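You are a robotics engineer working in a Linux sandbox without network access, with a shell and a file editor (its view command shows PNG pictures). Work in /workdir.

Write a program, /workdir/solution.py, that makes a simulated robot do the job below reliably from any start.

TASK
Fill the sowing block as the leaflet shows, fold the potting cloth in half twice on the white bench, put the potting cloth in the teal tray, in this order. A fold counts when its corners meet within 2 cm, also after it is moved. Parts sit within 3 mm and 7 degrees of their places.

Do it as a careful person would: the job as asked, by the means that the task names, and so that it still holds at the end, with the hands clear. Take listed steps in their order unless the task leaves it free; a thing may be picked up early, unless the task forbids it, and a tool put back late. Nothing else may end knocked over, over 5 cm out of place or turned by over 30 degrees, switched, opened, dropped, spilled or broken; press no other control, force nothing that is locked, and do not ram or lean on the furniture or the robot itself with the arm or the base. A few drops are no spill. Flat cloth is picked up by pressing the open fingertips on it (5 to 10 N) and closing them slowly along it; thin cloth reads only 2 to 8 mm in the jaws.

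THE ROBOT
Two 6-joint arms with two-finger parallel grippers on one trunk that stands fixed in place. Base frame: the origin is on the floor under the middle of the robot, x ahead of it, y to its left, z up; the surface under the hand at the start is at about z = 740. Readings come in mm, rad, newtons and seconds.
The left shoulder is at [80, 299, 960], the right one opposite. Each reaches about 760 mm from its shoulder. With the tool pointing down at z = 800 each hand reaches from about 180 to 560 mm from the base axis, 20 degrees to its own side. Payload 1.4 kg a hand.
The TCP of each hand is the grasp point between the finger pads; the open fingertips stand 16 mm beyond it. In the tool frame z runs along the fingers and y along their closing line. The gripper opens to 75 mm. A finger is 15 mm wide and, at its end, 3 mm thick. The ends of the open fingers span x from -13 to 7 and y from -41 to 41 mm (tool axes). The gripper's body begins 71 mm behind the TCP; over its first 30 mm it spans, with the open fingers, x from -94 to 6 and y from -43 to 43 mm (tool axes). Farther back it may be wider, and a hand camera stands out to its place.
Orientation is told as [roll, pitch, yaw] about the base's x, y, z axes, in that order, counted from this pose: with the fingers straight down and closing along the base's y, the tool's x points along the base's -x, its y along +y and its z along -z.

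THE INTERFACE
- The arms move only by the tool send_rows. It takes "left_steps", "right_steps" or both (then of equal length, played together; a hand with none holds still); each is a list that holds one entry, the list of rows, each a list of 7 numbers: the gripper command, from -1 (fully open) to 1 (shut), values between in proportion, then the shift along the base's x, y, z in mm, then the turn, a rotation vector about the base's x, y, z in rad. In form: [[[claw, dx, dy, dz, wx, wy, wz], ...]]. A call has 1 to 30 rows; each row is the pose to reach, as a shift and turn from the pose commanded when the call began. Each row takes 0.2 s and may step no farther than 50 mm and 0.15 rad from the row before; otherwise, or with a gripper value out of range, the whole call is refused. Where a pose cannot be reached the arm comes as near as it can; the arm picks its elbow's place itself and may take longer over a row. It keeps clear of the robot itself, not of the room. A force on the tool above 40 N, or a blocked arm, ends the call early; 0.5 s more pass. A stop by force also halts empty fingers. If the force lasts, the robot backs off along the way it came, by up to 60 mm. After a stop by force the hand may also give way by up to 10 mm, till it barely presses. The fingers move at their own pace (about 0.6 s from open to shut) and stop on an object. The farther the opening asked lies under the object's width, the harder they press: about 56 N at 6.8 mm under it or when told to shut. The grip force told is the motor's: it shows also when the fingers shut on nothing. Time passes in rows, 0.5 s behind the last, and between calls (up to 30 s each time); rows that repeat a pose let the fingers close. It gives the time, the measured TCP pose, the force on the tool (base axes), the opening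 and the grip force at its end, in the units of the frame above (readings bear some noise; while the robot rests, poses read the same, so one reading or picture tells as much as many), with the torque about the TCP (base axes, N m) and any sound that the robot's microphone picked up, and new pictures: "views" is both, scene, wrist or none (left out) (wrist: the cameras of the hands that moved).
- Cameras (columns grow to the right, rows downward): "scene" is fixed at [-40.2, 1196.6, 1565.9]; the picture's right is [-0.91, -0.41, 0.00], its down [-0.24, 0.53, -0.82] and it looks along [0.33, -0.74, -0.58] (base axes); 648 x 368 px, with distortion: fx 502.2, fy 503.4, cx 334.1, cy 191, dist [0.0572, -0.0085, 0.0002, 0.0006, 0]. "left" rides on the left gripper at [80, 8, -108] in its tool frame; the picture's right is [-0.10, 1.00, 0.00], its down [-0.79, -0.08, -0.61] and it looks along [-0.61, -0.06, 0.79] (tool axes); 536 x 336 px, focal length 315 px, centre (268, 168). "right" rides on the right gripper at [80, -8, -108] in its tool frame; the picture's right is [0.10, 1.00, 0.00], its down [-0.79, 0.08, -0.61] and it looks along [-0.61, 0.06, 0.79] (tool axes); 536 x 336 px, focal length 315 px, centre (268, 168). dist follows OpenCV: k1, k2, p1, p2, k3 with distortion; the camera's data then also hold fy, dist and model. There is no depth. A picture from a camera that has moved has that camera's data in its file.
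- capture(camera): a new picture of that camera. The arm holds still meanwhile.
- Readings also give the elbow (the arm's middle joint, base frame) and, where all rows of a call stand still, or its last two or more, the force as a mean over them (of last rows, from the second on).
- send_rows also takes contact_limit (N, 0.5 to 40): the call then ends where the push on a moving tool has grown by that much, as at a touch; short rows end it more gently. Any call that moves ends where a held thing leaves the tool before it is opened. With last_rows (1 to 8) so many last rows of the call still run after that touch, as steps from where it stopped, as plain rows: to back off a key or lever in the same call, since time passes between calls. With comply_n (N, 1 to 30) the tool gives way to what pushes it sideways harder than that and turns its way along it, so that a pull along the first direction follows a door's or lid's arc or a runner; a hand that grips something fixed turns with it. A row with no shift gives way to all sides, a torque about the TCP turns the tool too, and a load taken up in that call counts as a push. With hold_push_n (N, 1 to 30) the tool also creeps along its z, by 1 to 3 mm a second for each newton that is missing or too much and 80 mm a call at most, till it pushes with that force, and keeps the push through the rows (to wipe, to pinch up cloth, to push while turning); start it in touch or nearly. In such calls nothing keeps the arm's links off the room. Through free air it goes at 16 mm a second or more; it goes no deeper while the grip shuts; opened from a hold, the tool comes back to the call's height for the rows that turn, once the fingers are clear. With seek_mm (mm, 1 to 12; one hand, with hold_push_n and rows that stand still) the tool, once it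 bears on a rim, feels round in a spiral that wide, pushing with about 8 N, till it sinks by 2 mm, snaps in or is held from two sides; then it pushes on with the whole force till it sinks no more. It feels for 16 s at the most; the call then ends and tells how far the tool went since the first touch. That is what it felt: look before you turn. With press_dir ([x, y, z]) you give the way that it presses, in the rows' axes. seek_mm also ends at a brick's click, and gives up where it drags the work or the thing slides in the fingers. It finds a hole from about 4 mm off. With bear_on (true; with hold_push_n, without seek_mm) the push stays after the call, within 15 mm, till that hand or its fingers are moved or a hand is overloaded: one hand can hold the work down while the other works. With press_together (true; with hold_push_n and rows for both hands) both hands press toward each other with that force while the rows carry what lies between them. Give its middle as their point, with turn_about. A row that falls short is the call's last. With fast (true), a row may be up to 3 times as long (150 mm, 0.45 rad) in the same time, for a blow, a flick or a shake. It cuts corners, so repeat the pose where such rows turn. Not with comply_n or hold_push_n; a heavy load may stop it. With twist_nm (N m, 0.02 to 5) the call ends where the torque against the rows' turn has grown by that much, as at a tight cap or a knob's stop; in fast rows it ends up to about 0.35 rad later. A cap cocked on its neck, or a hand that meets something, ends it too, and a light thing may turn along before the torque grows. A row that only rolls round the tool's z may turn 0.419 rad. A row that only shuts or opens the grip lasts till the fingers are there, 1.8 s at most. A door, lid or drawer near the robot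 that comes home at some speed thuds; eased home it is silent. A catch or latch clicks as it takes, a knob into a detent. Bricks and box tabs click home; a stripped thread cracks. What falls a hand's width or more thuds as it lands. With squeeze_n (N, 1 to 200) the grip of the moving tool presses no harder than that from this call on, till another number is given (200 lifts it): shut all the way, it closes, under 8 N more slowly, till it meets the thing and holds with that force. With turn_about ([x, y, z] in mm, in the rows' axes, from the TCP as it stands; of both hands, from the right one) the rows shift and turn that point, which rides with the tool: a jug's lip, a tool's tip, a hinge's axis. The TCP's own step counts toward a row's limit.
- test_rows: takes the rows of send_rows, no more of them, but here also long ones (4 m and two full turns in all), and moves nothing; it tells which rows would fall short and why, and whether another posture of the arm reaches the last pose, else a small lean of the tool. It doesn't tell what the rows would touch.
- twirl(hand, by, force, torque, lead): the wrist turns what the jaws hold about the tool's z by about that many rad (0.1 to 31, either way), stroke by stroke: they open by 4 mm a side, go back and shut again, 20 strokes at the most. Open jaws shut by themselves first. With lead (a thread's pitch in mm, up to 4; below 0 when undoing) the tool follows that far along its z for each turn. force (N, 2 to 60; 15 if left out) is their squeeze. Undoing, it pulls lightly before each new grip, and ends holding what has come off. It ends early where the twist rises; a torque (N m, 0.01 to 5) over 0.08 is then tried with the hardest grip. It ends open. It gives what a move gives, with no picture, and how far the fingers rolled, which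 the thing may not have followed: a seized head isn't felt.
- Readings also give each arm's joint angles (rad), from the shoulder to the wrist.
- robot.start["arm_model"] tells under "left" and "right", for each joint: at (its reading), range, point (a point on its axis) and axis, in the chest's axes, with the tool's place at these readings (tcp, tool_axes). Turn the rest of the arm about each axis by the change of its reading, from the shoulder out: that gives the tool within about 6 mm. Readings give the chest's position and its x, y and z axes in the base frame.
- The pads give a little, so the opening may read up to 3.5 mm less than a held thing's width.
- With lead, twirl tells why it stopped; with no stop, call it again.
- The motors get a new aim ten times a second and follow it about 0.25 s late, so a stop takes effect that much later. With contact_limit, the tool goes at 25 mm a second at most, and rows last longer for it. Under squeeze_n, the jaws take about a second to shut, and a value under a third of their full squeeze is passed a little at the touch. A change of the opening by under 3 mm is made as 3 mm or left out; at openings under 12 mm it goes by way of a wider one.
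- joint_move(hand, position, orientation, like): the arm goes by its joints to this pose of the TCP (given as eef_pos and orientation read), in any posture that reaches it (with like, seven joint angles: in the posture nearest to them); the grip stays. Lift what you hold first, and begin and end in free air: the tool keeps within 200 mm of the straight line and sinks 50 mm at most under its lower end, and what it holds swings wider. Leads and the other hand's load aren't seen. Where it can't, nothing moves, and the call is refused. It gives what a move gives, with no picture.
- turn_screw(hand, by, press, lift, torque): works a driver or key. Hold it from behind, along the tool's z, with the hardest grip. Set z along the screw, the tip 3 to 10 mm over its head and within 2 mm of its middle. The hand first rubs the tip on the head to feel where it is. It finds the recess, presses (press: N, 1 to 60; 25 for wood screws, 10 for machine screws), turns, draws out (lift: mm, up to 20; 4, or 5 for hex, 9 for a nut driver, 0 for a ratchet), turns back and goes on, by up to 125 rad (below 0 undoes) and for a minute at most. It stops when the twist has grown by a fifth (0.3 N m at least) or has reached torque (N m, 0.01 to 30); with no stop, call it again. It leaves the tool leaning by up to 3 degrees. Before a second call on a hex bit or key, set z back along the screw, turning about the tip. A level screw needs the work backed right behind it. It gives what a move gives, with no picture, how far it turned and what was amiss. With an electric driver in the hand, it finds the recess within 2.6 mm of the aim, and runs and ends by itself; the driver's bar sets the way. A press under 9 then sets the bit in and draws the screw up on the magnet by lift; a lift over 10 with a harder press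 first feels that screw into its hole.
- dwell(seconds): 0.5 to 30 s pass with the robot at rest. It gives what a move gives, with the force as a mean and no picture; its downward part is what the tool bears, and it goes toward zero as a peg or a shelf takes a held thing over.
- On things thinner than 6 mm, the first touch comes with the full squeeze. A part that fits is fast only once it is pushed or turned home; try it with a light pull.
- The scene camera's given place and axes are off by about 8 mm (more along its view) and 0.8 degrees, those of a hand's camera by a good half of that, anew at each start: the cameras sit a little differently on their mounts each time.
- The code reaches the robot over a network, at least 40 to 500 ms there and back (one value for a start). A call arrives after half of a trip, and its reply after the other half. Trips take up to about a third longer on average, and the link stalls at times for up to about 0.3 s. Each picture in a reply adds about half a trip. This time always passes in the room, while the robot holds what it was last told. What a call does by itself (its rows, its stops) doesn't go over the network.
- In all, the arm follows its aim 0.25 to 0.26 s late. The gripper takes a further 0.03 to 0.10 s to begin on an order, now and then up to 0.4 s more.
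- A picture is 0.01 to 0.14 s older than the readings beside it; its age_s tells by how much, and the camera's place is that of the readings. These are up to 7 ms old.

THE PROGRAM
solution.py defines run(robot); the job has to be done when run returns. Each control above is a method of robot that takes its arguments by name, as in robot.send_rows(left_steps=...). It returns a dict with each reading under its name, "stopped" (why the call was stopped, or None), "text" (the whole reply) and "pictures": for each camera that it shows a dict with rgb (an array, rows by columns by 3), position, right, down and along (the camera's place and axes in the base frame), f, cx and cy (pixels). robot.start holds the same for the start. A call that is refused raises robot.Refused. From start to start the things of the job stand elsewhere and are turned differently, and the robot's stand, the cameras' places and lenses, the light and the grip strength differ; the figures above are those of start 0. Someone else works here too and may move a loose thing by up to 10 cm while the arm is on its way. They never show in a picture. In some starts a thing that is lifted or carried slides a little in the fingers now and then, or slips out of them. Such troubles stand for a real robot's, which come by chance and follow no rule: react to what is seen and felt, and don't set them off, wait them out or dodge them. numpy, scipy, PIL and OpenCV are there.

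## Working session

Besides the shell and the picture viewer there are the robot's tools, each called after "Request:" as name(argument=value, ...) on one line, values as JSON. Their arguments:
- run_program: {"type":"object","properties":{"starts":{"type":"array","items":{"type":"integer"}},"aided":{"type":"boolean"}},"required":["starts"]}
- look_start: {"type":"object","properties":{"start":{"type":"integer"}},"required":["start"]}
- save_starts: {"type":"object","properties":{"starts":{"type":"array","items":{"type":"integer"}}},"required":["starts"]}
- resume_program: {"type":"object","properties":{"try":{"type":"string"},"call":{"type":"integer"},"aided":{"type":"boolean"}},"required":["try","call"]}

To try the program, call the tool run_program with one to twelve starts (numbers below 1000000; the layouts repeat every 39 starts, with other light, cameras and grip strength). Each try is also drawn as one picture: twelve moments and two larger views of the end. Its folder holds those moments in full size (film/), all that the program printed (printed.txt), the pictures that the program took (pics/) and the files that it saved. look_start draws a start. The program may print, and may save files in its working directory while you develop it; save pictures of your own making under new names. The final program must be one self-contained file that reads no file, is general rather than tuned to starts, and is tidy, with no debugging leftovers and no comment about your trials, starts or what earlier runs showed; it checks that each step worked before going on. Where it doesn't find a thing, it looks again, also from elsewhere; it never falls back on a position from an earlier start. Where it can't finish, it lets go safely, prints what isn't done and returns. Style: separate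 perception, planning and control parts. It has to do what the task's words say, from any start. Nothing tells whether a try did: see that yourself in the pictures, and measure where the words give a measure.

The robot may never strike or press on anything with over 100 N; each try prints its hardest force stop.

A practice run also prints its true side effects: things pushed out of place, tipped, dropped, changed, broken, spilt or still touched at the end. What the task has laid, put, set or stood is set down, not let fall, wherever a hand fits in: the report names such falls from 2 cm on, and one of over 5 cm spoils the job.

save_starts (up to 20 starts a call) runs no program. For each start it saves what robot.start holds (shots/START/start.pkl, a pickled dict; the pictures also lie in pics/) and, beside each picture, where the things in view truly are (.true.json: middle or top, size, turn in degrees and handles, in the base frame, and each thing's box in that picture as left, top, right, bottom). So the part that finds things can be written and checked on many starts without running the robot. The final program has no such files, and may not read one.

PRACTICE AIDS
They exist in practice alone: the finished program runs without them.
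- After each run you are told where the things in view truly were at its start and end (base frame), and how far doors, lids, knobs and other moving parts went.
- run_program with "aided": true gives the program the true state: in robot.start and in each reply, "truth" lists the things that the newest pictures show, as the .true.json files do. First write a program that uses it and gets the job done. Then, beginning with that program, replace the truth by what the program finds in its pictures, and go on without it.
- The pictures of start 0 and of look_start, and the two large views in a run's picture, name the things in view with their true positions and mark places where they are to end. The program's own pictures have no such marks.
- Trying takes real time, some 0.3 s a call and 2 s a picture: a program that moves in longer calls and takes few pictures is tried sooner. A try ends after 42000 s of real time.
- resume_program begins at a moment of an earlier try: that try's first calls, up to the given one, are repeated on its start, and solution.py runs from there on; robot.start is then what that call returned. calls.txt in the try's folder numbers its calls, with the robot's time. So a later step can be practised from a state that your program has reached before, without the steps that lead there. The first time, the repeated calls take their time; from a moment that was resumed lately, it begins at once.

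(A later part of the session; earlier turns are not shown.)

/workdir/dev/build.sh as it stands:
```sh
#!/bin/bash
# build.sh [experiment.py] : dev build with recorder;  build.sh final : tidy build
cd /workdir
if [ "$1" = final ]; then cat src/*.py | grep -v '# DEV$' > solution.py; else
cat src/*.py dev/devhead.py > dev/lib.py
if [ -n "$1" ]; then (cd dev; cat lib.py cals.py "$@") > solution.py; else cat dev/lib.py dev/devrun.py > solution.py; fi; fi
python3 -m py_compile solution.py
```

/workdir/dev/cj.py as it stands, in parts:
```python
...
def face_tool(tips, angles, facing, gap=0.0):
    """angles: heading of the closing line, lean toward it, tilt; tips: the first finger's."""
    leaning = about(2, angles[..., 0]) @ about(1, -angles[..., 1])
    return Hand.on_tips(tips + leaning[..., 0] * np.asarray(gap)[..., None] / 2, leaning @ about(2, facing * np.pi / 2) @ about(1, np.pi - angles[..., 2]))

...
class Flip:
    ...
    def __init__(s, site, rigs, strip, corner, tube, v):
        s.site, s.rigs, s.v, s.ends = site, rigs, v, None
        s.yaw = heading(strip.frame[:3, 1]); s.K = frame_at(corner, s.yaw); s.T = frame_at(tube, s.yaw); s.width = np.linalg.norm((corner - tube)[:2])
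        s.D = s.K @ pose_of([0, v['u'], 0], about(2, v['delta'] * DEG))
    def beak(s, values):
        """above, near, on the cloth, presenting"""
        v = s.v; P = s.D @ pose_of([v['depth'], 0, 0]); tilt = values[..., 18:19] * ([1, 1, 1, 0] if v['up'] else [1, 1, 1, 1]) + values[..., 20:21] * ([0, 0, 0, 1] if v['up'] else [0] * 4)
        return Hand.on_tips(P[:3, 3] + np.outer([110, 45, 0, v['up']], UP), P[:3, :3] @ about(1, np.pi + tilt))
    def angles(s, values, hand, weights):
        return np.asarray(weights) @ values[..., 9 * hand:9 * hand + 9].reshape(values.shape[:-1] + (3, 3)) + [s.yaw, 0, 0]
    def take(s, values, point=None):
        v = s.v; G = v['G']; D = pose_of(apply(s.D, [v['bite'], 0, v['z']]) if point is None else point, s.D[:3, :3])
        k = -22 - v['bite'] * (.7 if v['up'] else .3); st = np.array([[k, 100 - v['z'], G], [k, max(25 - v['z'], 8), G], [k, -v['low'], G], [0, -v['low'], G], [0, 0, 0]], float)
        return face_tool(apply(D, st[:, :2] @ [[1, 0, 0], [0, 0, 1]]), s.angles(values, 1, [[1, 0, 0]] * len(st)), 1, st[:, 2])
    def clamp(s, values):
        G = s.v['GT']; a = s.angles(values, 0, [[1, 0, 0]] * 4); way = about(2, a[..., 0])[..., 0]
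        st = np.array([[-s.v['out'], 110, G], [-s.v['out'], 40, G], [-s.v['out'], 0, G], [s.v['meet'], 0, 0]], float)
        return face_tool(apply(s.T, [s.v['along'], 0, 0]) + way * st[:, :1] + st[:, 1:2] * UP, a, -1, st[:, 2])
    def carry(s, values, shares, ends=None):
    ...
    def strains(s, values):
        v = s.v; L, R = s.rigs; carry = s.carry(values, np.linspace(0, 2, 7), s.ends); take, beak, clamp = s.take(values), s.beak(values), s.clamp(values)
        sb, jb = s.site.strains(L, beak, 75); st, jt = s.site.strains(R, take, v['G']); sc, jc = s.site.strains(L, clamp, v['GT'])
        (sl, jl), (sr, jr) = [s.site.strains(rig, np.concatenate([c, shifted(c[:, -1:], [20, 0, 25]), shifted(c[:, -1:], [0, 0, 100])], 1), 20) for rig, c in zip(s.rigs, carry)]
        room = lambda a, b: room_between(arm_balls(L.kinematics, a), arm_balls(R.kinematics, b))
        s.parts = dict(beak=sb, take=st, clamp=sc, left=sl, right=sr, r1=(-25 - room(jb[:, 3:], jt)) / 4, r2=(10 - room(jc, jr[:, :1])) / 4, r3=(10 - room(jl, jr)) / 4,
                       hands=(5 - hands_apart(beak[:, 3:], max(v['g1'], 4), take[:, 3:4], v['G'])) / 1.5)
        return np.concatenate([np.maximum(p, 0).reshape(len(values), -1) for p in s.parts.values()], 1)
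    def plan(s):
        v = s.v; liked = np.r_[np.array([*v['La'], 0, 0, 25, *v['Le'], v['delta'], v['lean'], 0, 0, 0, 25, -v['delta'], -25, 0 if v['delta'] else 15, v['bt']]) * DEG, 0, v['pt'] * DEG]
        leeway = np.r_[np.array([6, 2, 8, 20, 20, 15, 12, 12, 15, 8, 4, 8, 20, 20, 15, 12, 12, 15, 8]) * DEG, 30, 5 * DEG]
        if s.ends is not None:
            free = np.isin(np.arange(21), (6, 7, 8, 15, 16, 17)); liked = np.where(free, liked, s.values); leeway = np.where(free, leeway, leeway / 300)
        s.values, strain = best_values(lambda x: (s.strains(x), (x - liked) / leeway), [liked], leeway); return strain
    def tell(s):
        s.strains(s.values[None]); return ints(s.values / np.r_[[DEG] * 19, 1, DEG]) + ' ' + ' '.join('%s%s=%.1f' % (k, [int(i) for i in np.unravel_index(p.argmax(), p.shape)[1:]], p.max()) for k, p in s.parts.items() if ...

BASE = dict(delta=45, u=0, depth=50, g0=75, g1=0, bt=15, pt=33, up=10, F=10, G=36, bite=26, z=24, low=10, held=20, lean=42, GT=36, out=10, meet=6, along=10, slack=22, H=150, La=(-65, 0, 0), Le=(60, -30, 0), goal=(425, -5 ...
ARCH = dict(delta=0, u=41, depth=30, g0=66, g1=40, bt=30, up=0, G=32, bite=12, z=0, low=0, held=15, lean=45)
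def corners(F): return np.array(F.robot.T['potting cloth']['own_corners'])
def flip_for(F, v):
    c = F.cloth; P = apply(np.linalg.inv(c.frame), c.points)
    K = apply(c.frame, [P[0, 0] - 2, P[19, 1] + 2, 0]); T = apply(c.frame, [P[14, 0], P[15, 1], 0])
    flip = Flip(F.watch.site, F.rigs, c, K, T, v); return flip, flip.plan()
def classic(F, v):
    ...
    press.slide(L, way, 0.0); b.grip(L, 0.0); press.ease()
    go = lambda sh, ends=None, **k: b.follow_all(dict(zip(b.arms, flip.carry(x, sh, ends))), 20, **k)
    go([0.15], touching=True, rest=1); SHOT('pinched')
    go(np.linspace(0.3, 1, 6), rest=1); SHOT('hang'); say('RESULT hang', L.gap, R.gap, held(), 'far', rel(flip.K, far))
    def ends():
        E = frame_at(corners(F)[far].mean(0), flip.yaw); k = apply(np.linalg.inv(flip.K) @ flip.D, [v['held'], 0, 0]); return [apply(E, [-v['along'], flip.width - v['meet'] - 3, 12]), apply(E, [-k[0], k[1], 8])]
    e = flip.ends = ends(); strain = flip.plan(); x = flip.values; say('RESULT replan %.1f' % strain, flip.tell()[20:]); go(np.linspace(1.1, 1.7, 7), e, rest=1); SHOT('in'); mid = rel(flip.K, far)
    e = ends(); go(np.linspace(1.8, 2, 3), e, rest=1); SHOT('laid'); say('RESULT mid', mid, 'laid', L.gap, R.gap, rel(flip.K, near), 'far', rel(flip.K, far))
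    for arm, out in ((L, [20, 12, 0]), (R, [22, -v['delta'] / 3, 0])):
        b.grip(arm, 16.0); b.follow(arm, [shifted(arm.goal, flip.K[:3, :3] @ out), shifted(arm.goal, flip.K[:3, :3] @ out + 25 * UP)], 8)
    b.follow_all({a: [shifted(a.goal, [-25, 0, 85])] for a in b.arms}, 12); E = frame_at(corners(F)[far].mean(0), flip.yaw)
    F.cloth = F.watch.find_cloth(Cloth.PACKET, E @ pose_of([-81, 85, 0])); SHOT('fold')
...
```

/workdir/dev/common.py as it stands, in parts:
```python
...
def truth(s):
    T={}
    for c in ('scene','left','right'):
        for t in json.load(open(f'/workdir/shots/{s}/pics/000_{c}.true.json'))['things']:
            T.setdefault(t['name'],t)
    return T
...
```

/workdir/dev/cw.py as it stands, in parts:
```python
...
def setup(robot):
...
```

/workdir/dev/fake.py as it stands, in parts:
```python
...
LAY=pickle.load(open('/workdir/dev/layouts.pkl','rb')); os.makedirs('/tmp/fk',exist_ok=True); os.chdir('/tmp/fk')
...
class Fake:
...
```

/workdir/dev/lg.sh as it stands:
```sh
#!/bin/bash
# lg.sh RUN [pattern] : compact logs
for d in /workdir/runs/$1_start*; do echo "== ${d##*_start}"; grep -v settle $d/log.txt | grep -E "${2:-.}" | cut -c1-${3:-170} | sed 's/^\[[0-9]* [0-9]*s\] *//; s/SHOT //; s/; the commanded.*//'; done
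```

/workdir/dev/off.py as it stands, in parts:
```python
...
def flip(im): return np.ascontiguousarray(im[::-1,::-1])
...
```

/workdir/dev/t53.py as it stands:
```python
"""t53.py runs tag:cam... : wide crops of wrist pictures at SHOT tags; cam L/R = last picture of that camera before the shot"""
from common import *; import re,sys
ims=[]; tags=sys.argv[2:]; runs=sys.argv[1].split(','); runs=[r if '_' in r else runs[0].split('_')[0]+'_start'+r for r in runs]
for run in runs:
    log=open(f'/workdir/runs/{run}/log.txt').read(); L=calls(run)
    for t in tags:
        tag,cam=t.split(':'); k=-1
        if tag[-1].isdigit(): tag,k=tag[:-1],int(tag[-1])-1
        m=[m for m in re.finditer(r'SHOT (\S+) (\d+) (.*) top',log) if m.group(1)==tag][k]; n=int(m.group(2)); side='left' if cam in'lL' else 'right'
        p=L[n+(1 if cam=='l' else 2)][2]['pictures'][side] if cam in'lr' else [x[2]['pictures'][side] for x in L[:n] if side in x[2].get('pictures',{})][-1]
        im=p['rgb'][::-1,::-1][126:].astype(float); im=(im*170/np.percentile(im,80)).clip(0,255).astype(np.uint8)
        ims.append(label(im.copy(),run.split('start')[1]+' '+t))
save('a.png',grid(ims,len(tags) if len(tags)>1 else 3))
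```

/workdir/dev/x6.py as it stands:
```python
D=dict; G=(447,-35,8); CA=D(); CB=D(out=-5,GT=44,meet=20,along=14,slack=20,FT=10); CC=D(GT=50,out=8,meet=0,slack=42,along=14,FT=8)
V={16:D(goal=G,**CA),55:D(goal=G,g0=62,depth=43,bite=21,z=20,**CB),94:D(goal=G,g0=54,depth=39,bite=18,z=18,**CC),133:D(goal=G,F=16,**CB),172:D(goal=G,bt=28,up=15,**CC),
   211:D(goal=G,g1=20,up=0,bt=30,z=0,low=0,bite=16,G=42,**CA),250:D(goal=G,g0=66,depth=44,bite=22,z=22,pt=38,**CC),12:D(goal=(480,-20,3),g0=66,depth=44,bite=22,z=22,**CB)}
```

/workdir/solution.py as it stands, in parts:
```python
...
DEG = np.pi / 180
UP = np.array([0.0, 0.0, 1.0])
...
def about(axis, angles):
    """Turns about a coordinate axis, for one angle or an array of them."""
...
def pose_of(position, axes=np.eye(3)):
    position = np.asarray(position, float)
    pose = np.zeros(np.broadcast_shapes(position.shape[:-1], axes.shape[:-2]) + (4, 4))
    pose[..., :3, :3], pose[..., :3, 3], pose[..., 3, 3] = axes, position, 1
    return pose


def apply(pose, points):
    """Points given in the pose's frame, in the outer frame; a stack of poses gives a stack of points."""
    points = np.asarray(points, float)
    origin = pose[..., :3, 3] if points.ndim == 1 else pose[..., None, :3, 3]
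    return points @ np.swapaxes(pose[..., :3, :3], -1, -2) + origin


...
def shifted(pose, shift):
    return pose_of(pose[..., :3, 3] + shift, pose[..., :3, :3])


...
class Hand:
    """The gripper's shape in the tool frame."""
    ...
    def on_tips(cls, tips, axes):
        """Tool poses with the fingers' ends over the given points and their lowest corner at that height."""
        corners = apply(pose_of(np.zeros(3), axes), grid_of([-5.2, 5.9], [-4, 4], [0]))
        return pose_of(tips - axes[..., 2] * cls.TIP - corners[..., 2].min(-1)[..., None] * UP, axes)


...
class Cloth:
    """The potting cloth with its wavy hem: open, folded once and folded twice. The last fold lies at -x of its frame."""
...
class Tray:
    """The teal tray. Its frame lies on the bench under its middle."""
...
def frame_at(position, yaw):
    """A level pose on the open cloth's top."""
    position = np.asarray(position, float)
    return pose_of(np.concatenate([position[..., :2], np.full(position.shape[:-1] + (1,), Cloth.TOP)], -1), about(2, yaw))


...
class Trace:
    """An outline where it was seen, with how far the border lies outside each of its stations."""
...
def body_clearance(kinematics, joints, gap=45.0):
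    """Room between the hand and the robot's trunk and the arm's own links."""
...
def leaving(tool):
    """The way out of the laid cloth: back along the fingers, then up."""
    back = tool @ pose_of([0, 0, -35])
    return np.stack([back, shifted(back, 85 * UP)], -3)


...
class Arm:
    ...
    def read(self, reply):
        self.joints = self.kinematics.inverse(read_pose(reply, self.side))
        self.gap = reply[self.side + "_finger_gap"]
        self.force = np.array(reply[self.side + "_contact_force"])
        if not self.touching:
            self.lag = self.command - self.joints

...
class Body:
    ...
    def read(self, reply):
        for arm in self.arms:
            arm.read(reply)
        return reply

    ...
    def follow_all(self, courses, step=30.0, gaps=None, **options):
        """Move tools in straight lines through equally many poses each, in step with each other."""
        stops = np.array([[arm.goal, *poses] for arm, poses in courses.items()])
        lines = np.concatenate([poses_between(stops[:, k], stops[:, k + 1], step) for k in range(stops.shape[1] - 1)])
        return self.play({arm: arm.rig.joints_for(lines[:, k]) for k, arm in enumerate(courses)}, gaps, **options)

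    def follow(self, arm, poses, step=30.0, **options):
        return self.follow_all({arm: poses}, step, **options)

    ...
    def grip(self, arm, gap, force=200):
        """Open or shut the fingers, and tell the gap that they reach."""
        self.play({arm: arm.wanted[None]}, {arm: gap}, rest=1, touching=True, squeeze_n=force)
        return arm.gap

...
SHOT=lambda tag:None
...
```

Request:
run_program(starts=[16,55,94,133,172,211,250], aided=true)

```text
start 16: the program ran to its end; ended at 325 s after 190 calls; force stops 0; side effects: none; picture: runs/049_start16/film.png
truly, at the start (base frame, mm): sowing block middle [499.0, 247.0, 754.0], turned -96.0 degrees; red seed tube middle [197.0, 170.0, 769.0], turned -68.0 degrees; yellow seed tube middle [308.0, 392.0, 769.0], turned 50.0 degrees; blue seed tube middle [356.0, 390.0, 769.0], turned -172.0 degrees; green seed tube middle [210.0, 452.0, 769.0], turned -107.0 degrees; purple seed tube middle [184.0, 294.0, 769.0], turned -54.0 degrees; soil tamper middle [307.0, 143.0, 775.0], turned 129.0 degrees; dust blower middle [359.0, 301.0, 782.0], turned -43.0 degrees; leaf brush middle [221.0, 356.0, 781.0], turned 102.0 degrees; dropper bottle middle [277.0, 293.0, 780.0], turned -9.0 degrees; seedling dibber middle [312.0, 219.0, 784.0], turned -116.0 degrees; potting cloth middle [379.0, -95.0, 741.0], its own corners [[187.0, 54.0, 742.0], [221.0, -268.0, 741.0], [562.0, -238.0, 741.0], [528.0, 84.0, 741.0]], 100% lying open; white bench top [498.0, -50.0, 740.0], turned -90.0 degrees; teal tray top [497.0, -458.0, 744.0], turned -101.0 degrees
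truly, at the end (base frame, mm): sowing block middle [499.0, 247.0, 754.0], turned -96.0 degrees; red seed tube middle [197.0, 170.0, 769.0], turned -68.0 degrees; yellow seed tube middle [308.0, 392.0, 769.0], turned 50.0 degrees; blue seed tube middle [356.0, 390.0, 769.0], turned -172.0 degrees; green seed tube middle [210.0, 452.0, 769.0], turned -107.0 degrees; purple seed tube middle [184.0, 294.0, 769.0], turned -54.0 degrees; soil tamper middle [307.0, 143.0, 775.0], turned 129.0 degrees; dust blower middle [359.0, 301.0, 782.0], turned -43.0 degrees; leaf brush middle [221.0, 356.0, 781.0], turned 102.0 degrees; dropper bottle middle [277.0, 293.0, 780.0], turned -9.0 degrees; seedling dibber middle [312.0, 219.0, 784.0], turned -116.0 degrees; potting cloth middle [445.0, -81.0, 748.0], its own corners [[544.0, -124.0, 741.0], [533.0, -131.0, 752.0], [533.0, -144.0, 749.0], [538.0, -121.0, 743.0]], 25% lying open; white bench top [498.0, -50.0, 740.0], turned -90.0 degrees; teal tray top [497.0, -458.0, 744.0], turned -101.0 degrees; sowing leaflet middle [720.0, 210.0, 873.0], turned -87.0 degrees

start 55: the program ran to its end; ended at 324 s after 193 calls; force stops 2, the hardest at 47 N; side effects: none; picture: runs/049_start55/film.png
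truly, at the start (base frame, mm): sowing block middle [499.0, 247.0, 754.0], turned -96.0 degrees; red seed tube middle [197.0, 170.0, 769.0], turned -68.0 degrees; yellow seed tube middle [308.0, 392.0, 769.0], turned 50.0 degrees; blue seed tube middle [356.0, 390.0, 769.0], turned -172.0 degrees; green seed tube middle [210.0, 452.0, 769.0], turned -107.0 degrees; purple seed tube middle [184.0, 294.0, 769.0], turned -54.0 degrees; soil tamper middle [307.0, 143.0, 775.0], turned 129.0 degrees; dust blower middle [359.0, 301.0, 782.0], turned -43.0 degrees; leaf brush middle [221.0, 356.0, 781.0], turned 102.0 degrees; dropper bottle middle [277.0, 293.0, 780.0], turned -9.0 degrees; seedling dibber middle [312.0, 219.0, 784.0], turned -116.0 degrees; potting cloth middle [379.0, -95.0, 741.0], its own corners [[187.0, 54.0, 742.0], [221.0, -268.0, 741.0], [562.0, -238.0, 741.0], [528.0, 84.0, 741.0]], 100% lying open; white bench top [498.0, -50.0, 740.0], turned -90.0 degrees; sowing leaflet middle [720.0, 210.0, 873.0], turned -87.0 degrees
truly, at the end (base frame, mm): sowing block middle [500.0, 249.0, 754.0], turned -96.0 degrees; yellow seed tube middle [308.0, 392.0, 769.0], turned 50.0 degrees; blue seed tube middle [356.0, 390.0, 769.0], turned -172.0 degrees; green seed tube middle [210.0, 452.0, 769.0], turned -107.0 degrees; purple seed tube middle [184.0, 294.0, 769.0], turned -54.0 degrees; soil tamper middle [307.0, 143.0, 775.0], turned 129.0 degrees; dust blower middle [359.0, 301.0, 782.0], turned -43.0 degrees; leaf brush middle [221.0, 356.0, 781.0], turned 102.0 degrees; dropper bottle middle [277.0, 293.0, 780.0], turned -9.0 degrees; seedling dibber middle [312.0, 219.0, 784.0], turned -116.0 degrees; potting cloth middle [390.0, 34.0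, 748.0], its own corners [[492.0, -41.0, 741.0], [324.0, -8.0, 761.0], [400.0, -11.0, 743.0], [479.0, -43.0, 743.0]], 27% lying open; white bench top [498.0, -50.0, 740.0], turned -90.0 degrees; teal tray top [497.0, -458.0, 744.0], turned -101.0 degrees; sowing leaflet middle [720.0, 210.0, 873.0], turned -87.0 degrees

start 94: the program ran to its end; ended at 310 s after 186 calls; force stops 0; side effects: none; picture: runs/049_start94/film.png
truly, at the start (base frame, mm): sowing block middle [499.0, 247.0, 754.0], turned -96.0 degrees; red seed tube middle [197.0, 170.0, 769.0], turned -68.0 degrees; yellow seed tube middle [308.0, 392.0, 769.0], turned 50.0 degrees; blue seed tube middle [356.0, 390.0, 769.0], turned -172.0 degrees; green seed tube middle [210.0, 452.0, 769.0], turned -107.0 degrees; purple seed tube middle [184.0, 294.0, 769.0], turned -54.0 degrees; soil tamper middle [307.0, 143.0, 775.0], turned 129.0 degrees; dust blower middle [359.0, 301.0, 782.0], turned -43.0 degrees; leaf brush middle [221.0, 356.0, 781.0], turned 102.0 degrees; dropper bottle middle [277.0, 293.0, 780.0], turned -9.0 degrees; seedling dibber middle [312.0, 219.0, 784.0], turned -116.0 degrees; potting cloth middle [379.0, -95.0, 741.0], its own corners [[187.0, 54.0, 742.0], [221.0, -268.0, 741.0], [562.0, -238.0, 741.0], [528.0, 84.0, 741.0]], 100% lying open; white bench top [498.0, -50.0, 740.0], turned -90.0 degrees
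truly, at the end (base frame, mm): sowing block middle [499.0, 247.0, 754.0], turned -96.0 degrees; red seed tube middle [197.0, 170.0, 769.0], turned -68.0 degrees; yellow seed tube middle [308.0, 392.0, 769.0], turned 50.0 degrees; green seed tube middle [210.0, 452.0, 769.0], turned -107.0 degrees; purple seed tube middle [184.0, 294.0, 769.0], turned -54.0 degrees; soil tamper middle [307.0, 143.0, 775.0], turned 129.0 degrees; dust blower middle [359.0, 301.0, 782.0], turned -43.0 degrees; leaf brush middle [221.0, 356.0, 781.0], turned 102.0 degrees; dropper bottle middle [277.0, 293.0, 780.0], turned -9.0 degrees; seedling dibber middle [312.0, 219.0, 784.0], turned -116.0 degrees; potting cloth middle [454.0, -76.0, 748.0], its own corners [[556.0, -128.0, 741.0], [543.0, -130.0, 768.0], [526.0, -139.0, 744.0], [546.0, -129.0, 743.0]], 26% lying open; white bench top [498.0, -50.0, 740.0], turned -90.0 degrees; teal tray top [497.0, -458.0, 744.0], turned -101.0 degrees; teal tray middle [497.0, -458.0, 752.0], turned -101.0 degrees

start 133: the program ran to its end; ended at 390 s after 194 calls; force stops 0; side effects: none; picture: runs/049_start133/film.png
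truly, at the start (base frame, mm): sowing block middle [499.0, 247.0, 754.0], turned -96.0 degrees; red seed tube middle [197.0, 170.0, 769.0], turned -68.0 degrees; yellow seed tube middle [308.0, 392.0, 769.0], turned 50.0 degrees; blue seed tube middle [356.0, 390.0, 769.0], turned -172.0 degrees; green seed tube middle [210.0, 452.0, 769.0], turned -107.0 degrees; purple seed tube middle [184.0, 294.0, 769.0], turned -54.0 degrees; soil tamper middle [307.0, 143.0, 775.0], turned 129.0 degrees; dust blower middle [359.0, 301.0, 782.0], turned -43.0 degrees; leaf brush middle [221.0, 356.0, 781.0], turned 102.0 degrees; dropper bottle middle [277.0, 293.0, 780.0], turned -9.0 degrees; seedling dibber middle [312.0, 219.0, 784.0], turned -116.0 degrees; potting cloth middle [379.0, -95.0, 741.0], its own corners [[187.0, 54.0, 742.0], [221.0, -268.0, 741.0], [562.0, -238.0, 741.0], [528.0, 84.0, 741.0]], 100% lying open; white bench top [498.0, -50.0, 740.0], turned -90.0 degrees; teal tray top [497.0, -458.0, 744.0], turned -101.0 degrees
truly, at the end (base frame, mm): sowing block middle [499.0, 247.0, 754.0], turned -96.0 degrees; yellow seed tube middle [308.0, 392.0, 769.0], turned 50.0 degrees; blue seed tube middle [356.0, 390.0, 769.0], turned -172.0 degrees; green seed tube middle [210.0, 452.0, 769.0], turned -107.0 degrees; purple seed tube middle [184.0, 294.0, 769.0], turned -54.0 degrees; soil tamper middle [307.0, 143.0, 775.0], turned 129.0 degrees; dust blower middle [359.0, 301.0, 782.0], turned -43.0 degrees; leaf brush middle [221.0, 356.0, 781.0], turned 102.0 degrees; dropper bottle middle [277.0, 293.0, 780.0], turned -9.0 degrees; seedling dibber middle [312.0, 219.0, 784.0], turned -116.0 degrees; potting cloth middle [383.0, -9.0, 747.0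], its own corners [[468.0, -79.0, 741.0], [470.0, -66.0, 755.0], [459.0, -85.0, 743.0], [460.0, -78.0, 743.0]], 26% lying open; white bench top [498.0, -50.0, 740.0], turned -90.0 degrees; teal tray top [497.0, -458.0, 744.0], turned -101.0 degrees; sowing leaflet middle [720.0, 210.0, 873.0], turned -87.0 degrees

start 172: the program ran to its end; ended at 360 s after 190 calls; force stops 0; side effects: none; picture: runs/049_start172/film.png
truly, at the start (base frame, mm): sowing block middle [499.0, 247.0, 754.0], turned -96.0 degrees; red seed tube middle [197.0, 170.0, 769.0], turned -68.0 degrees; yellow seed tube middle [308.0, 392.0, 769.0], turned 50.0 degrees; blue seed tube middle [356.0, 390.0, 769.0], turned -172.0 degrees; green seed tube middle [210.0, 452.0, 769.0], turned -107.0 degrees; purple seed tube middle [184.0, 294.0, 769.0], turned -54.0 degrees; soil tamper middle [307.0, 143.0, 775.0], turned 129.0 degrees; dust blower middle [359.0, 301.0, 782.0], turned -43.0 degrees; leaf brush middle [221.0, 356.0, 781.0], turned 102.0 degrees; dropper bottle middle [277.0, 293.0, 780.0], turned -9.0 degrees; seedling dibber middle [312.0, 219.0, 784.0], turned -116.0 degrees; potting cloth middle [379.0, -95.0, 741.0], its own corners [[187.0, 54.0, 742.0], [221.0, -268.0, 741.0], [562.0, -238.0, 741.0], [528.0, 84.0, 741.0]], 100% lying open; white bench top [498.0, -50.0, 740.0], turned -90.0 degrees; sowing leaflet middle [720.0, 210.0, 873.0], turned -87.0 degrees
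truly, at the end (base frame, mm): sowing block middle [500.0, 249.0, 754.0], turned -96.0 degrees; red seed tube middle [197.0, 170.0, 769.0], turned -68.0 degrees; yellow seed tube middle [308.0, 392.0, 769.0], turned 50.0 degrees; blue seed tube middle [356.0, 390.0, 769.0], turned -172.0 degrees; green seed tube middle [210.0, 452.0, 769.0], turned -107.0 degrees; purple seed tube middle [184.0, 294.0, 769.0], turned -54.0 degrees; soil tamper middle [307.0, 143.0, 775.0], turned 129.0 degrees; dust blower middle [359.0, 301.0, 782.0], turned -43.0 degrees; leaf brush middle [221.0, 356.0, 781.0], turned 102.0 degrees; dropper bottle middle [277.0, 293.0, 780.0], turned -9.0 degrees; seedling dibber middle [312.0, 219.0, 784.0], turned -116.0 degrees; potting cloth middle [422.0, -3.0, 746.0], its own corners [[494.0, -80.0, 741.0], [477.0, -85.0, 755.0], [476.0, -97.0, 745.0], [471.0, -97.0, 741.0]], 27% lying open; white bench top [498.0, -50.0, 740.0], turned -90.0 degrees; teal tray top [497.0, -458.0, 744.0], turned -101.0 degrees; sowing leaflet middle [720.0, 210.0, 873.0], turned -87.0 degrees

start 211: the program ran to its end; ended at 349 s after 218 calls; force stops 2, the hardest at 72 N; side effects: none; picture: runs/049_start211/film.png
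truly, at the start (base frame, mm): sowing block middle [499.0, 247.0, 754.0], turned -96.0 degrees; red seed tube middle [197.0, 170.0, 769.0], turned -68.0 degrees; yellow seed tube middle [308.0, 392.0, 769.0], turned 50.0 degrees; blue seed tube middle [356.0, 390.0, 769.0], turned -172.0 degrees; green seed tube middle [210.0, 452.0, 769.0], turned -107.0 degrees; purple seed tube middle [184.0, 294.0, 769.0], turned -54.0 degrees; soil tamper middle [307.0, 143.0, 775.0], turned 129.0 degrees; dust blower middle [359.0, 301.0, 782.0], turned -43.0 degrees; leaf brush middle [221.0, 356.0, 781.0], turned 102.0 degrees; dropper bottle middle [277.0, 293.0, 780.0], turned -9.0 degrees; seedling dibber middle [312.0, 219.0, 784.0], turned -116.0 degrees; potting cloth middle [379.0, -95.0, 741.0], its own corners [[187.0, 54.0, 742.0], [221.0, -268.0, 741.0], [562.0, -238.0, 741.0], [528.0, 84.0, 741.0]], 100% lying open; white bench top [498.0, -50.0, 740.0], turned -90.0 degrees
truly, at the end (base frame, mm): sowing block middle [499.0, 247.0, 754.0], turned -96.0 degrees; yellow seed tube middle [308.0, 392.0, 769.0], turned 50.0 degrees; blue seed tube middle [356.0, 390.0, 769.0], turned -172.0 degrees; green seed tube middle [210.0, 452.0, 769.0], turned -107.0 degrees; purple seed tube middle [184.0, 294.0, 769.0], turned -54.0 degrees; dust blower middle [359.0, 301.0, 782.0], turned -43.0 degrees; leaf brush middle [221.0, 356.0, 781.0], turned 102.0 degrees; dropper bottle middle [277.0, 293.0, 780.0], turned -9.0 degrees; seedling dibber middle [312.0, 219.0, 784.0], turned -116.0 degrees; potting cloth middle [460.0, -60.0, 749.0], its own corners [[611.0, -78.0, 741.0], [302.0, -157.0, 743.0], [573.0, -97.0, 752.0], [548.0, -136.0, 741.0]], 40% lying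 open; white bench top [498.0, -50.0, 740.0], turned -90.0 degrees; teal tray top [497.0, -458.0, 744.0], turned -101.0 degrees; teal tray middle [497.0, -458.0, 752.0], turned -101.0 degrees; potted blunt-leaved haworthia middle [778.0, -390.0, 778.0], turned -95.0 degrees; potted olive haworthia middle [763.0, -485.0, 787.0], turned -88.0 degrees

start 250: the program ran to its end; ended at 311 s after 193 calls; force stops 2, the hardest at 60 N; side effects: none; picture: runs/049_start250/film.png
truly, at the start (base frame, mm): sowing block middle [499.0, 247.0, 754.0], turned -96.0 degrees; red seed tube middle [197.0, 170.0, 769.0], turned -68.0 degrees; yellow seed tube middle [308.0, 392.0, 769.0], turned 50.0 degrees; blue seed tube middle [356.0, 390.0, 769.0], turned -172.0 degrees; green seed tube middle [210.0, 452.0, 769.0], turned -107.0 degrees; purple seed tube middle [184.0, 294.0, 769.0], turned -54.0 degrees; soil tamper middle [307.0, 143.0, 775.0], turned 129.0 degrees; dust blower middle [359.0, 301.0, 782.0], turned -43.0 degrees; leaf brush middle [221.0, 356.0, 781.0], turned 102.0 degrees; dropper bottle middle [277.0, 293.0, 780.0], turned -9.0 degrees; seedling dibber middle [312.0, 219.0, 784.0], turned -116.0 degrees; potting cloth middle [379.0, -95.0, 741.0], its own corners [[187.0, 54.0, 742.0], [221.0, -268.0, 741.0], [562.0, -238.0, 741.0], [528.0, 84.0, 741.0]], 100% lying open; white bench top [498.0, -50.0, 740.0], turned -90.0 degrees; sowing leaflet middle [720.0, 210.0, 873.0], turned -87.0 degrees
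truly, at the end (base frame, mm): sowing block middle [501.0, 247.0, 754.0], turned -96.0 degrees; red seed tube middle [197.0, 170.0, 769.0], turned -68.0 degrees; yellow seed tube middle [308.0, 392.0, 769.0], turned 50.0 degrees; blue seed tube middle [356.0, 390.0, 769.0], turned -172.0 degrees; green seed tube middle [210.0, 452.0, 769.0], turned -107.0 degrees; purple seed tube middle [184.0, 294.0, 769.0], turned -54.0 degrees; soil tamper middle [307.0, 143.0, 775.0], turned 129.0 degrees; dust blower middle [359.0, 301.0, 782.0], turned -43.0 degrees; leaf brush middle [221.0, 356.0, 781.0], turned 102.0 degrees; dropper bottle middle [277.0, 293.0, 780.0], turned -9.0 degrees; seedling dibber middle [312.0, 219.0, 784.0], turned -116.0 degrees; potting cloth middle [373.0, 42.0, 748.0], its own corners [[471.0, -45.0, 741.0], [269.0, 35.0, 774.0], [367.0, 20.0, 745.0], [465.0, -42.0, 743.0]], 27% lying open; white bench top [498.0, -50.0, 740.0], turned -90.0 degrees
```

```bash
cd /workdir; dev/lg.sh 049 'RESULT (flat|under|hang|mid|P|FAIL)|STOP' 130 | sed 's/RESULT //; s/STOP stopped in//; s/: the force on the tool passed its limit//; s/(the read.*//' | cut -c1-100; cd dev; python3 t53.py 049_start16,94,133,172,55,250 beak:r gripped:r laid:r
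```

```text
== 133
 row 8 (left hand): the held thing left the tool
flat 4,0,0 0,2,2 beak 4.0 18,-8,35 14,-11,37
under 19,-3,40 45,-9,44 grip 3.8 0,1,-19 2,-1,-17
hang 2.0 2.5 -2,1,-19 2,0,-16 far 158,24,0 152,27,2
mid 157,23,0 150,27,2 laid 2.0 2.5 140,39,35 136,36,31 far 165,28,0 159,30,2
P fold 25 at 385 -7 9 | 71,-84 75,-71 61,-88 63,-82
== 16
flat 3,-1,0 0,1,2 beak 6.2 12,3,33 11,-14,39
under 13,1,33 22,-17,44 grip 5.4 1,3,-9 22,6,-12
hang 0.0 2.4 1,0,-12 18,12,-15 far 219,-33,0 214,-29,2
mid 220,-33,0 215,-30,2 laid 0.0 2.4 202,-22,23 189,-40,24 far 222,-33,0 217,-28,2
P fold 24 at 443 -72 21 | 76,-84 63,-87 59,-99 71,-79
== 172
flat 14,-12,0 0,1,0 beak 4.2 17,-1,21 9,2,37
under 19,-2,23 13,5,31 grip 6.5 0,2,-14 3,-3,-27
hang 2.3 3.4 -3,0,-16 7,-1,-27 far 191,44,0 170,27,0
mid 188,41,0 166,24,0 laid 2.3 4.2 161,50,29 151,37,35 far 190,37,0 164,26,1
P fold 29 at 421 -6 -9 | 84,-62 68,-70 69,-82 64,-82
== 211
flat 5,-4,0 1,1,1 beak 18.3 1,-5,0 1,-9,11
 row 10 (right hand) at 45 N 
 row 3 (right hand) at 72 N 
under -1,-5,0 1,-10,12 grip 1.7 4,19,0 8,0,-8
hang 0.0 1.5 90,20,123 7,-1,-10 far 302,-4,0 227,-45,0
mid 302,-4,0 227,-45,0 laid 0.0 1.4 -17,-7,2 242,-15,15 far 304,-3,0 227,-45,0
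P fold 319 at 470 -49 -1 | 142,-26 -165,-112 105,-46 80,-86
== 250
 row 5 (right hand): the held thing left the tool
 row 8 (left hand): the held thing left the tool
flat 3,1,0 1,1,2 beak 3.9 5,8,4 6,13,22
 row 9 (right hand) at 45 N 
 row 2 (right hand) at 60 N 
under 4,6,5 8,15,16 grip 0.0 -6,8,2 -19,-3,-5
hang 2.1 0.0 -104,71,200 -34,-10,132 far 171,61,0 167,65,2
mid 171,61,0 167,65,2 laid 2.1 0.0 7,187,50 89,152,5 far 171,60,0 167,65,2
P fold 220 at 382 35 4 | 83,-86 -112,9 -16,-13 77,-83
== 55
flat 3,1,0 0,2,2 beak 2.8 5,-23,0 13,11,37
 row 11 (right hand) at 47 N 
 row 2 (right hand) at 40 N 
under 5,-23,0 21,10,25 grip 0.0 15,8,12 -18,-17,-10
hang 2.2 0.0 -87,71,200 20,38,96 far 190,64,0 178,66,2
mid 190,64,0 178,66,2 laid 2.2 0.0 40,141,24 109,118,2 far 189,63,0 177,66,2
P fold 172 at 400 32 7 | 83,-84 -80,-31 -5,-43 70,-84
== 94
flat 2,2,0 -1,2,2 beak 3.5 0,3,15 18,0,51
under 0,3,14 23,-1,39 grip 2.9 -5,1,-17 -5,-7,-1
hang 0.0 2.6 -6,1,-18 -6,-8,-2 far 212,-33,0 202,-31,2
mid 213,-33,0 203,-31,2 laid 0.0 2.6 193,-19,40 197,-21,23 far 232,-37,0 223,-35,2
P fold 32 at 458 -66 15 | 79,-85 66,-83 47,-88 69,-83
```

View /workdir/view/a.png

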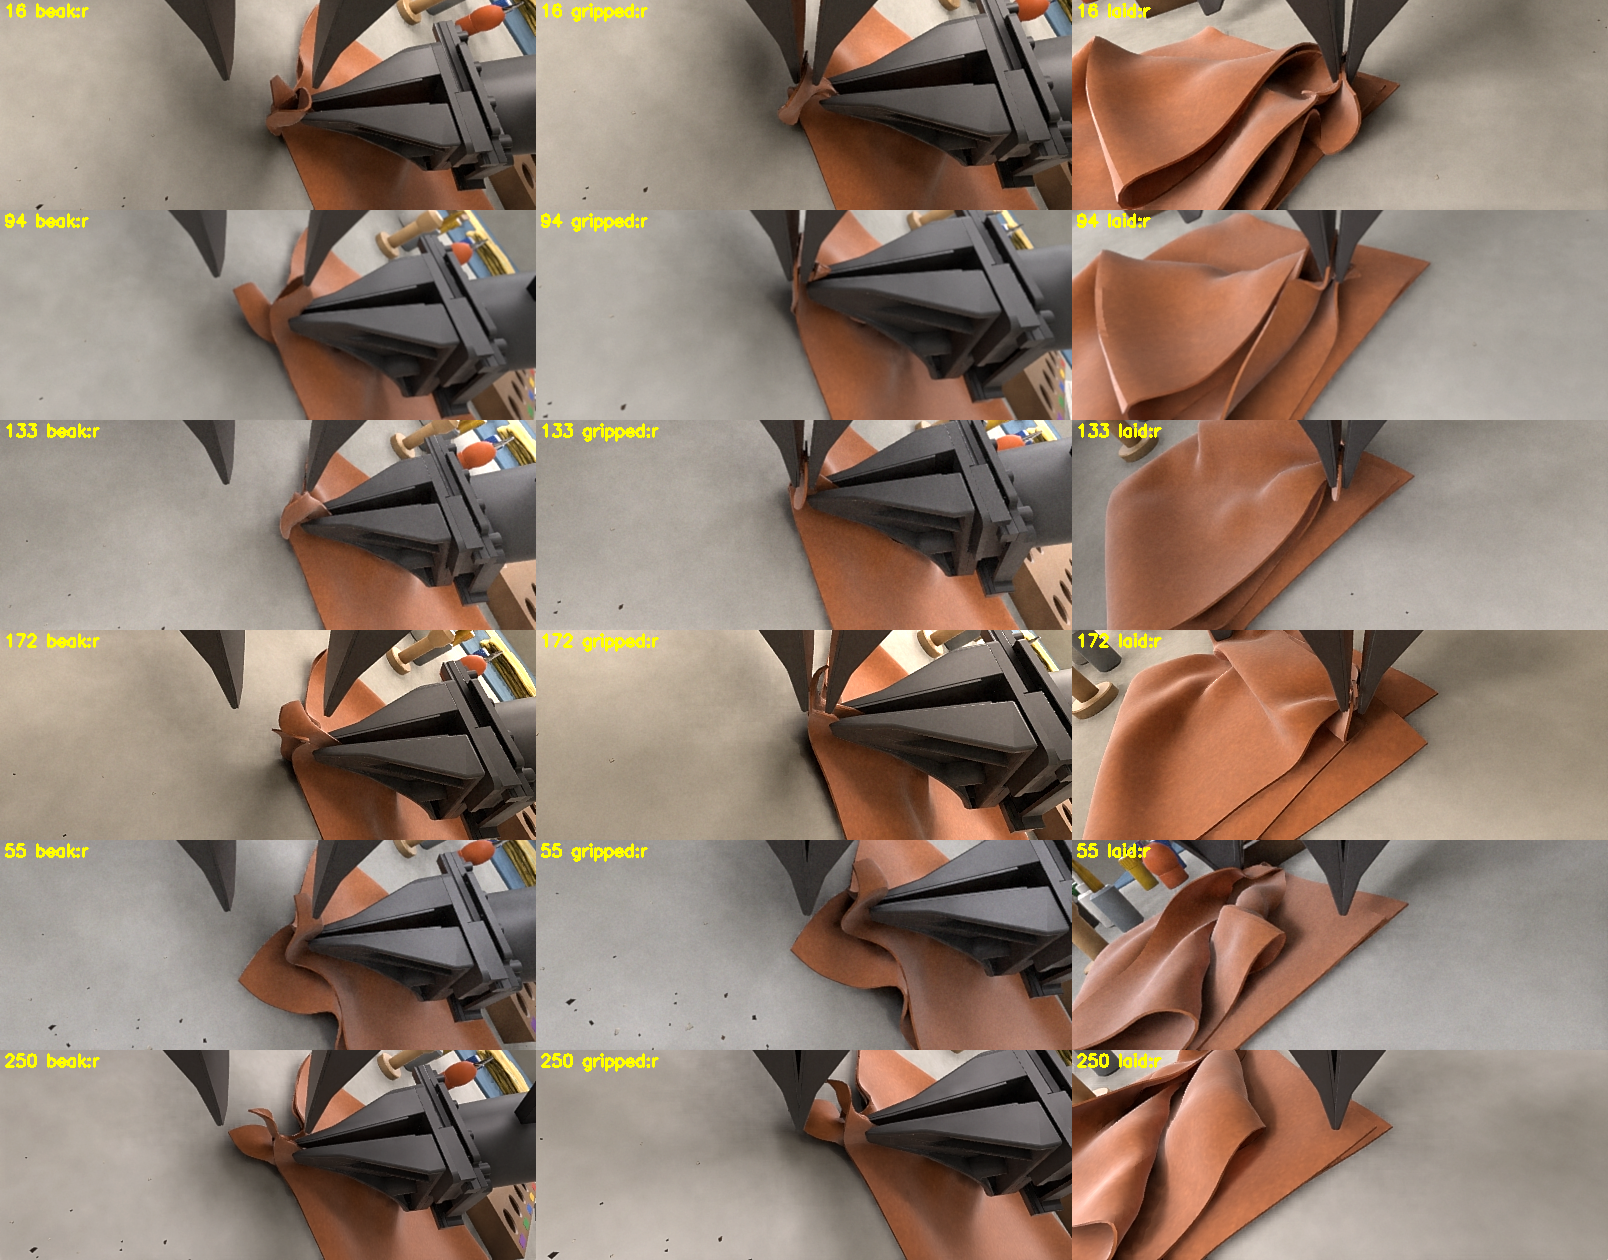

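```bash
cd /workdir
python3 - <<'E'
s=open('dev/cj.py').read()
s=s.replace("""    leaning = about(2, angles[..., 0]) @ about(1, -angles[..., 1])
    return Hand.on_tips(tips + leaning[..., 0] * np.asarray(gap)[..., None] / 2, leaning @ about(2, facing * np.pi / 2) @ about(1, np.pi - angles[..., 2]))""",
"""    leaning = about(2, angles[..., 0]) @ about(1, -angles[..., 1]); last = about(1, np.pi - angles[..., 2]) if facing else about(1, np.pi) @ about(2, angles[..., 2])
    return Hand.on_tips(tips + leaning[..., 0] * np.asarray(gap)[..., None] / 2, leaning @ about(2, (facing or 1) * np.pi / 2) @ last)""")
s=s.replace("s.K @ pose_of([0, v['u'], 0], about(2, v['delta'] * DEG))","s.K @ pose_of([v['v'], 0, 0], about(2, np.pi / 2)); s.FACINGS = (v['lf'], 0)")
s=s.replace("P[:3, :3] @ about(1, np.pi + tilt))","P[:3, :3] @ about(2, np.pi) @ about(1, np.pi - tilt))")
s=s.replace("* len(st)), 1, st[:, 2])","* len(st)), 0, st[:, 2])").replace("* UP, a, -1, st[:, 2])","* UP, a, s.v['lf'], st[:, 2])")
s=s.replace("np.array([*v['La'], 0, 0, 25, *v['Le'], v['delta'], v['lean'], 0, 0, 0, 25, -v['delta'], -25, 0 if v['delta'] else 15, v['bt']])","np.array([*v['La'], *v['Lh'], *v['Le'], 90, v['lean'], 0, 90, 60, 90, 90, 48, 175, v['bt']])")
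s=s.replace("np.array([6, 2, 8, 20, 20, 15, 12, 12, 15, 8, 4, 8, 20, 20, 15, 12, 12, 15, 8])","np.array([10, 2, 12, 30, 30, 30, 30, 30, 30, 6, 4, 6, 15, 15, 25, 10, 8, 15, 8])")
s=s.replace("[shifted(c[:, -1:], [20, 0, 25]), shifted(c[:, -1:], [0, 0, 100])]","XX").replace("shifted(c[:, -1:], [20, 0, 25]), shifted(c[:, -1:], [0, 0, 100])","c[:, -1:] @ pose_of([0, 0, -35]), shifted(c[:, -1:] @ pose_of([0, 0, -35]), [0, 0, 70])")
a=s.index("BASE = dict("); b=s.index("def corners(F)")
s=s[:a]+"BASE = dict(v=42, depth=32, g0=70, g1=42, bt=38, pt=0, up=0, F=10, G=32, bite=13, z=0, low=0, held=15, lean=50, GT=44, out=-5, meet=20, along=13, slack=20, FT=10, H=150, lf=1, La=(-90, 0, 15), Lh=(-45, 20, -15), Le=(0, -10, -35), goal=(440, -50, -15))\n"+s[b:]
s=s.replace("""    for arm, out in ((L, [20, 12, 0]), (R, [22, -v['delta'] / 3, 0])):
        b.grip(arm, 16.0); b.follow(arm, [shifted(arm.goal, flip.K[:3, :3] @ out), shifted(arm.goal, flip.K[:3, :3] @ out + 25 * UP)], 8)
    b.follow_all({a: [shifted(a.goal, [-25, 0, 85])] for a in b.arms}, 12);""",
"""    b.grip(L, 20.0); b.follow(L, leaving(L.goal), 10); SHOT('left')
    b.grip(R, 12.0); b.follow(R, [shifted(R.goal, flip.K[:3, :3] @ [0, -28, 2])], 5); b.follow(R, [shifted(R.goal, 90 * UP)], 15)
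   """)
s=s.replace("apply(E, [-v['along'], flip.width - v['meet'] - 3, 12])","apply(E, [-v['along'] - 5, flip.width - v['meet'] - 8, 20])")
open('dev/ck.py','w').write(s)
E
dev/build.sh cw.py ck.py x6.py; cd dev; cat > t57.py <<'E'
import sys; sys.argv=['x']; exec(open('/workdir/dev/fake.py').read().split("if __name__")[0])
from solution import about,DEG,pose_of,Hand,apply,UP
n=16; l=LAY[n]; r=Fake(n); F=S.setup(r); W=F.workplace; F.watch.edge=160; t=l['tray']; F.watch.tray=S.Trace(S.Tray.OUTER,S.frame_at(t[:2],t[2]*S.DEG),np.zeros(20))
for name,V in(('+',{}),('-',dict(lf=-1,La=(-60,0,0),Lh=(0,0,25),Le=(60,-30,0)))):
  for g in((440,-50,0),(450,-60,-12),(460,-80,-22),(455,-50,-22)):
    F.cloth=S.Trace(S.Cloth.STRIP,S.frame_at(g[:2],(g[2]-90)*DEG),np.zeros(20)); flip,st=S.flip_for(F,{**S.BASE,**V}); print(name,g,'%.1f'%st,flip.tell())
E
python3 t57.py
```

```text
+ (440, -50, 0) 0.9 -89 0 5 -45 20 -15 -11 -13 -16 69 48 23 96 44 64 90 48 175 59 -52 0 take[2, 2]=0.9
+ (450, -60, -12) 1.0 -90 0 15 -45 20 -15 3 0 -22 78 46 14 90 60 90 90 48 175 57 -3 0 take[2, 2]=1.0
+ (460, -80, -22) 1.3 -90 0 15 -45 20 -15 12 1 -35 86 47 10 90 60 90 90 48 175 53 -10 0 take[1, 2]=1.3 hands[0]=0.7
+ (455, -50, -22) 1.0 -90 0 15 -46 19 -15 13 5 -22 87 48 4 90 60 90 90 48 175 51 7 0 take[1, 2]=1.0 hands[0]=1.0
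- (440, -50, 0) 1.0 -56 0 0 0 0 25 69 -35 7 68 49 21 91 54 66 90 48 175 59 -10 0 take[2, 2]=1.0
- (450, -60, -12) 1.1 -58 0 -1 0 6 18 75 -36 17 79 46 15 90 59 90 90 48 175 55 -4 0 take[2, 2]=1.1
- (460, -80, -22) 1.4 -47 0 -7 47 -8 11 83 -42 27 84 47 8 91 58 92 90 48 175 53 16 0 take[1, 2]=1.4
- (455, -50, -22) 1.1 -46 0 -8 0 0 25 69 -43 31 89 49 7 90 60 90 90 48 175 48 0 0 take[1, 2]=1.1 hands[0]=0.8
```

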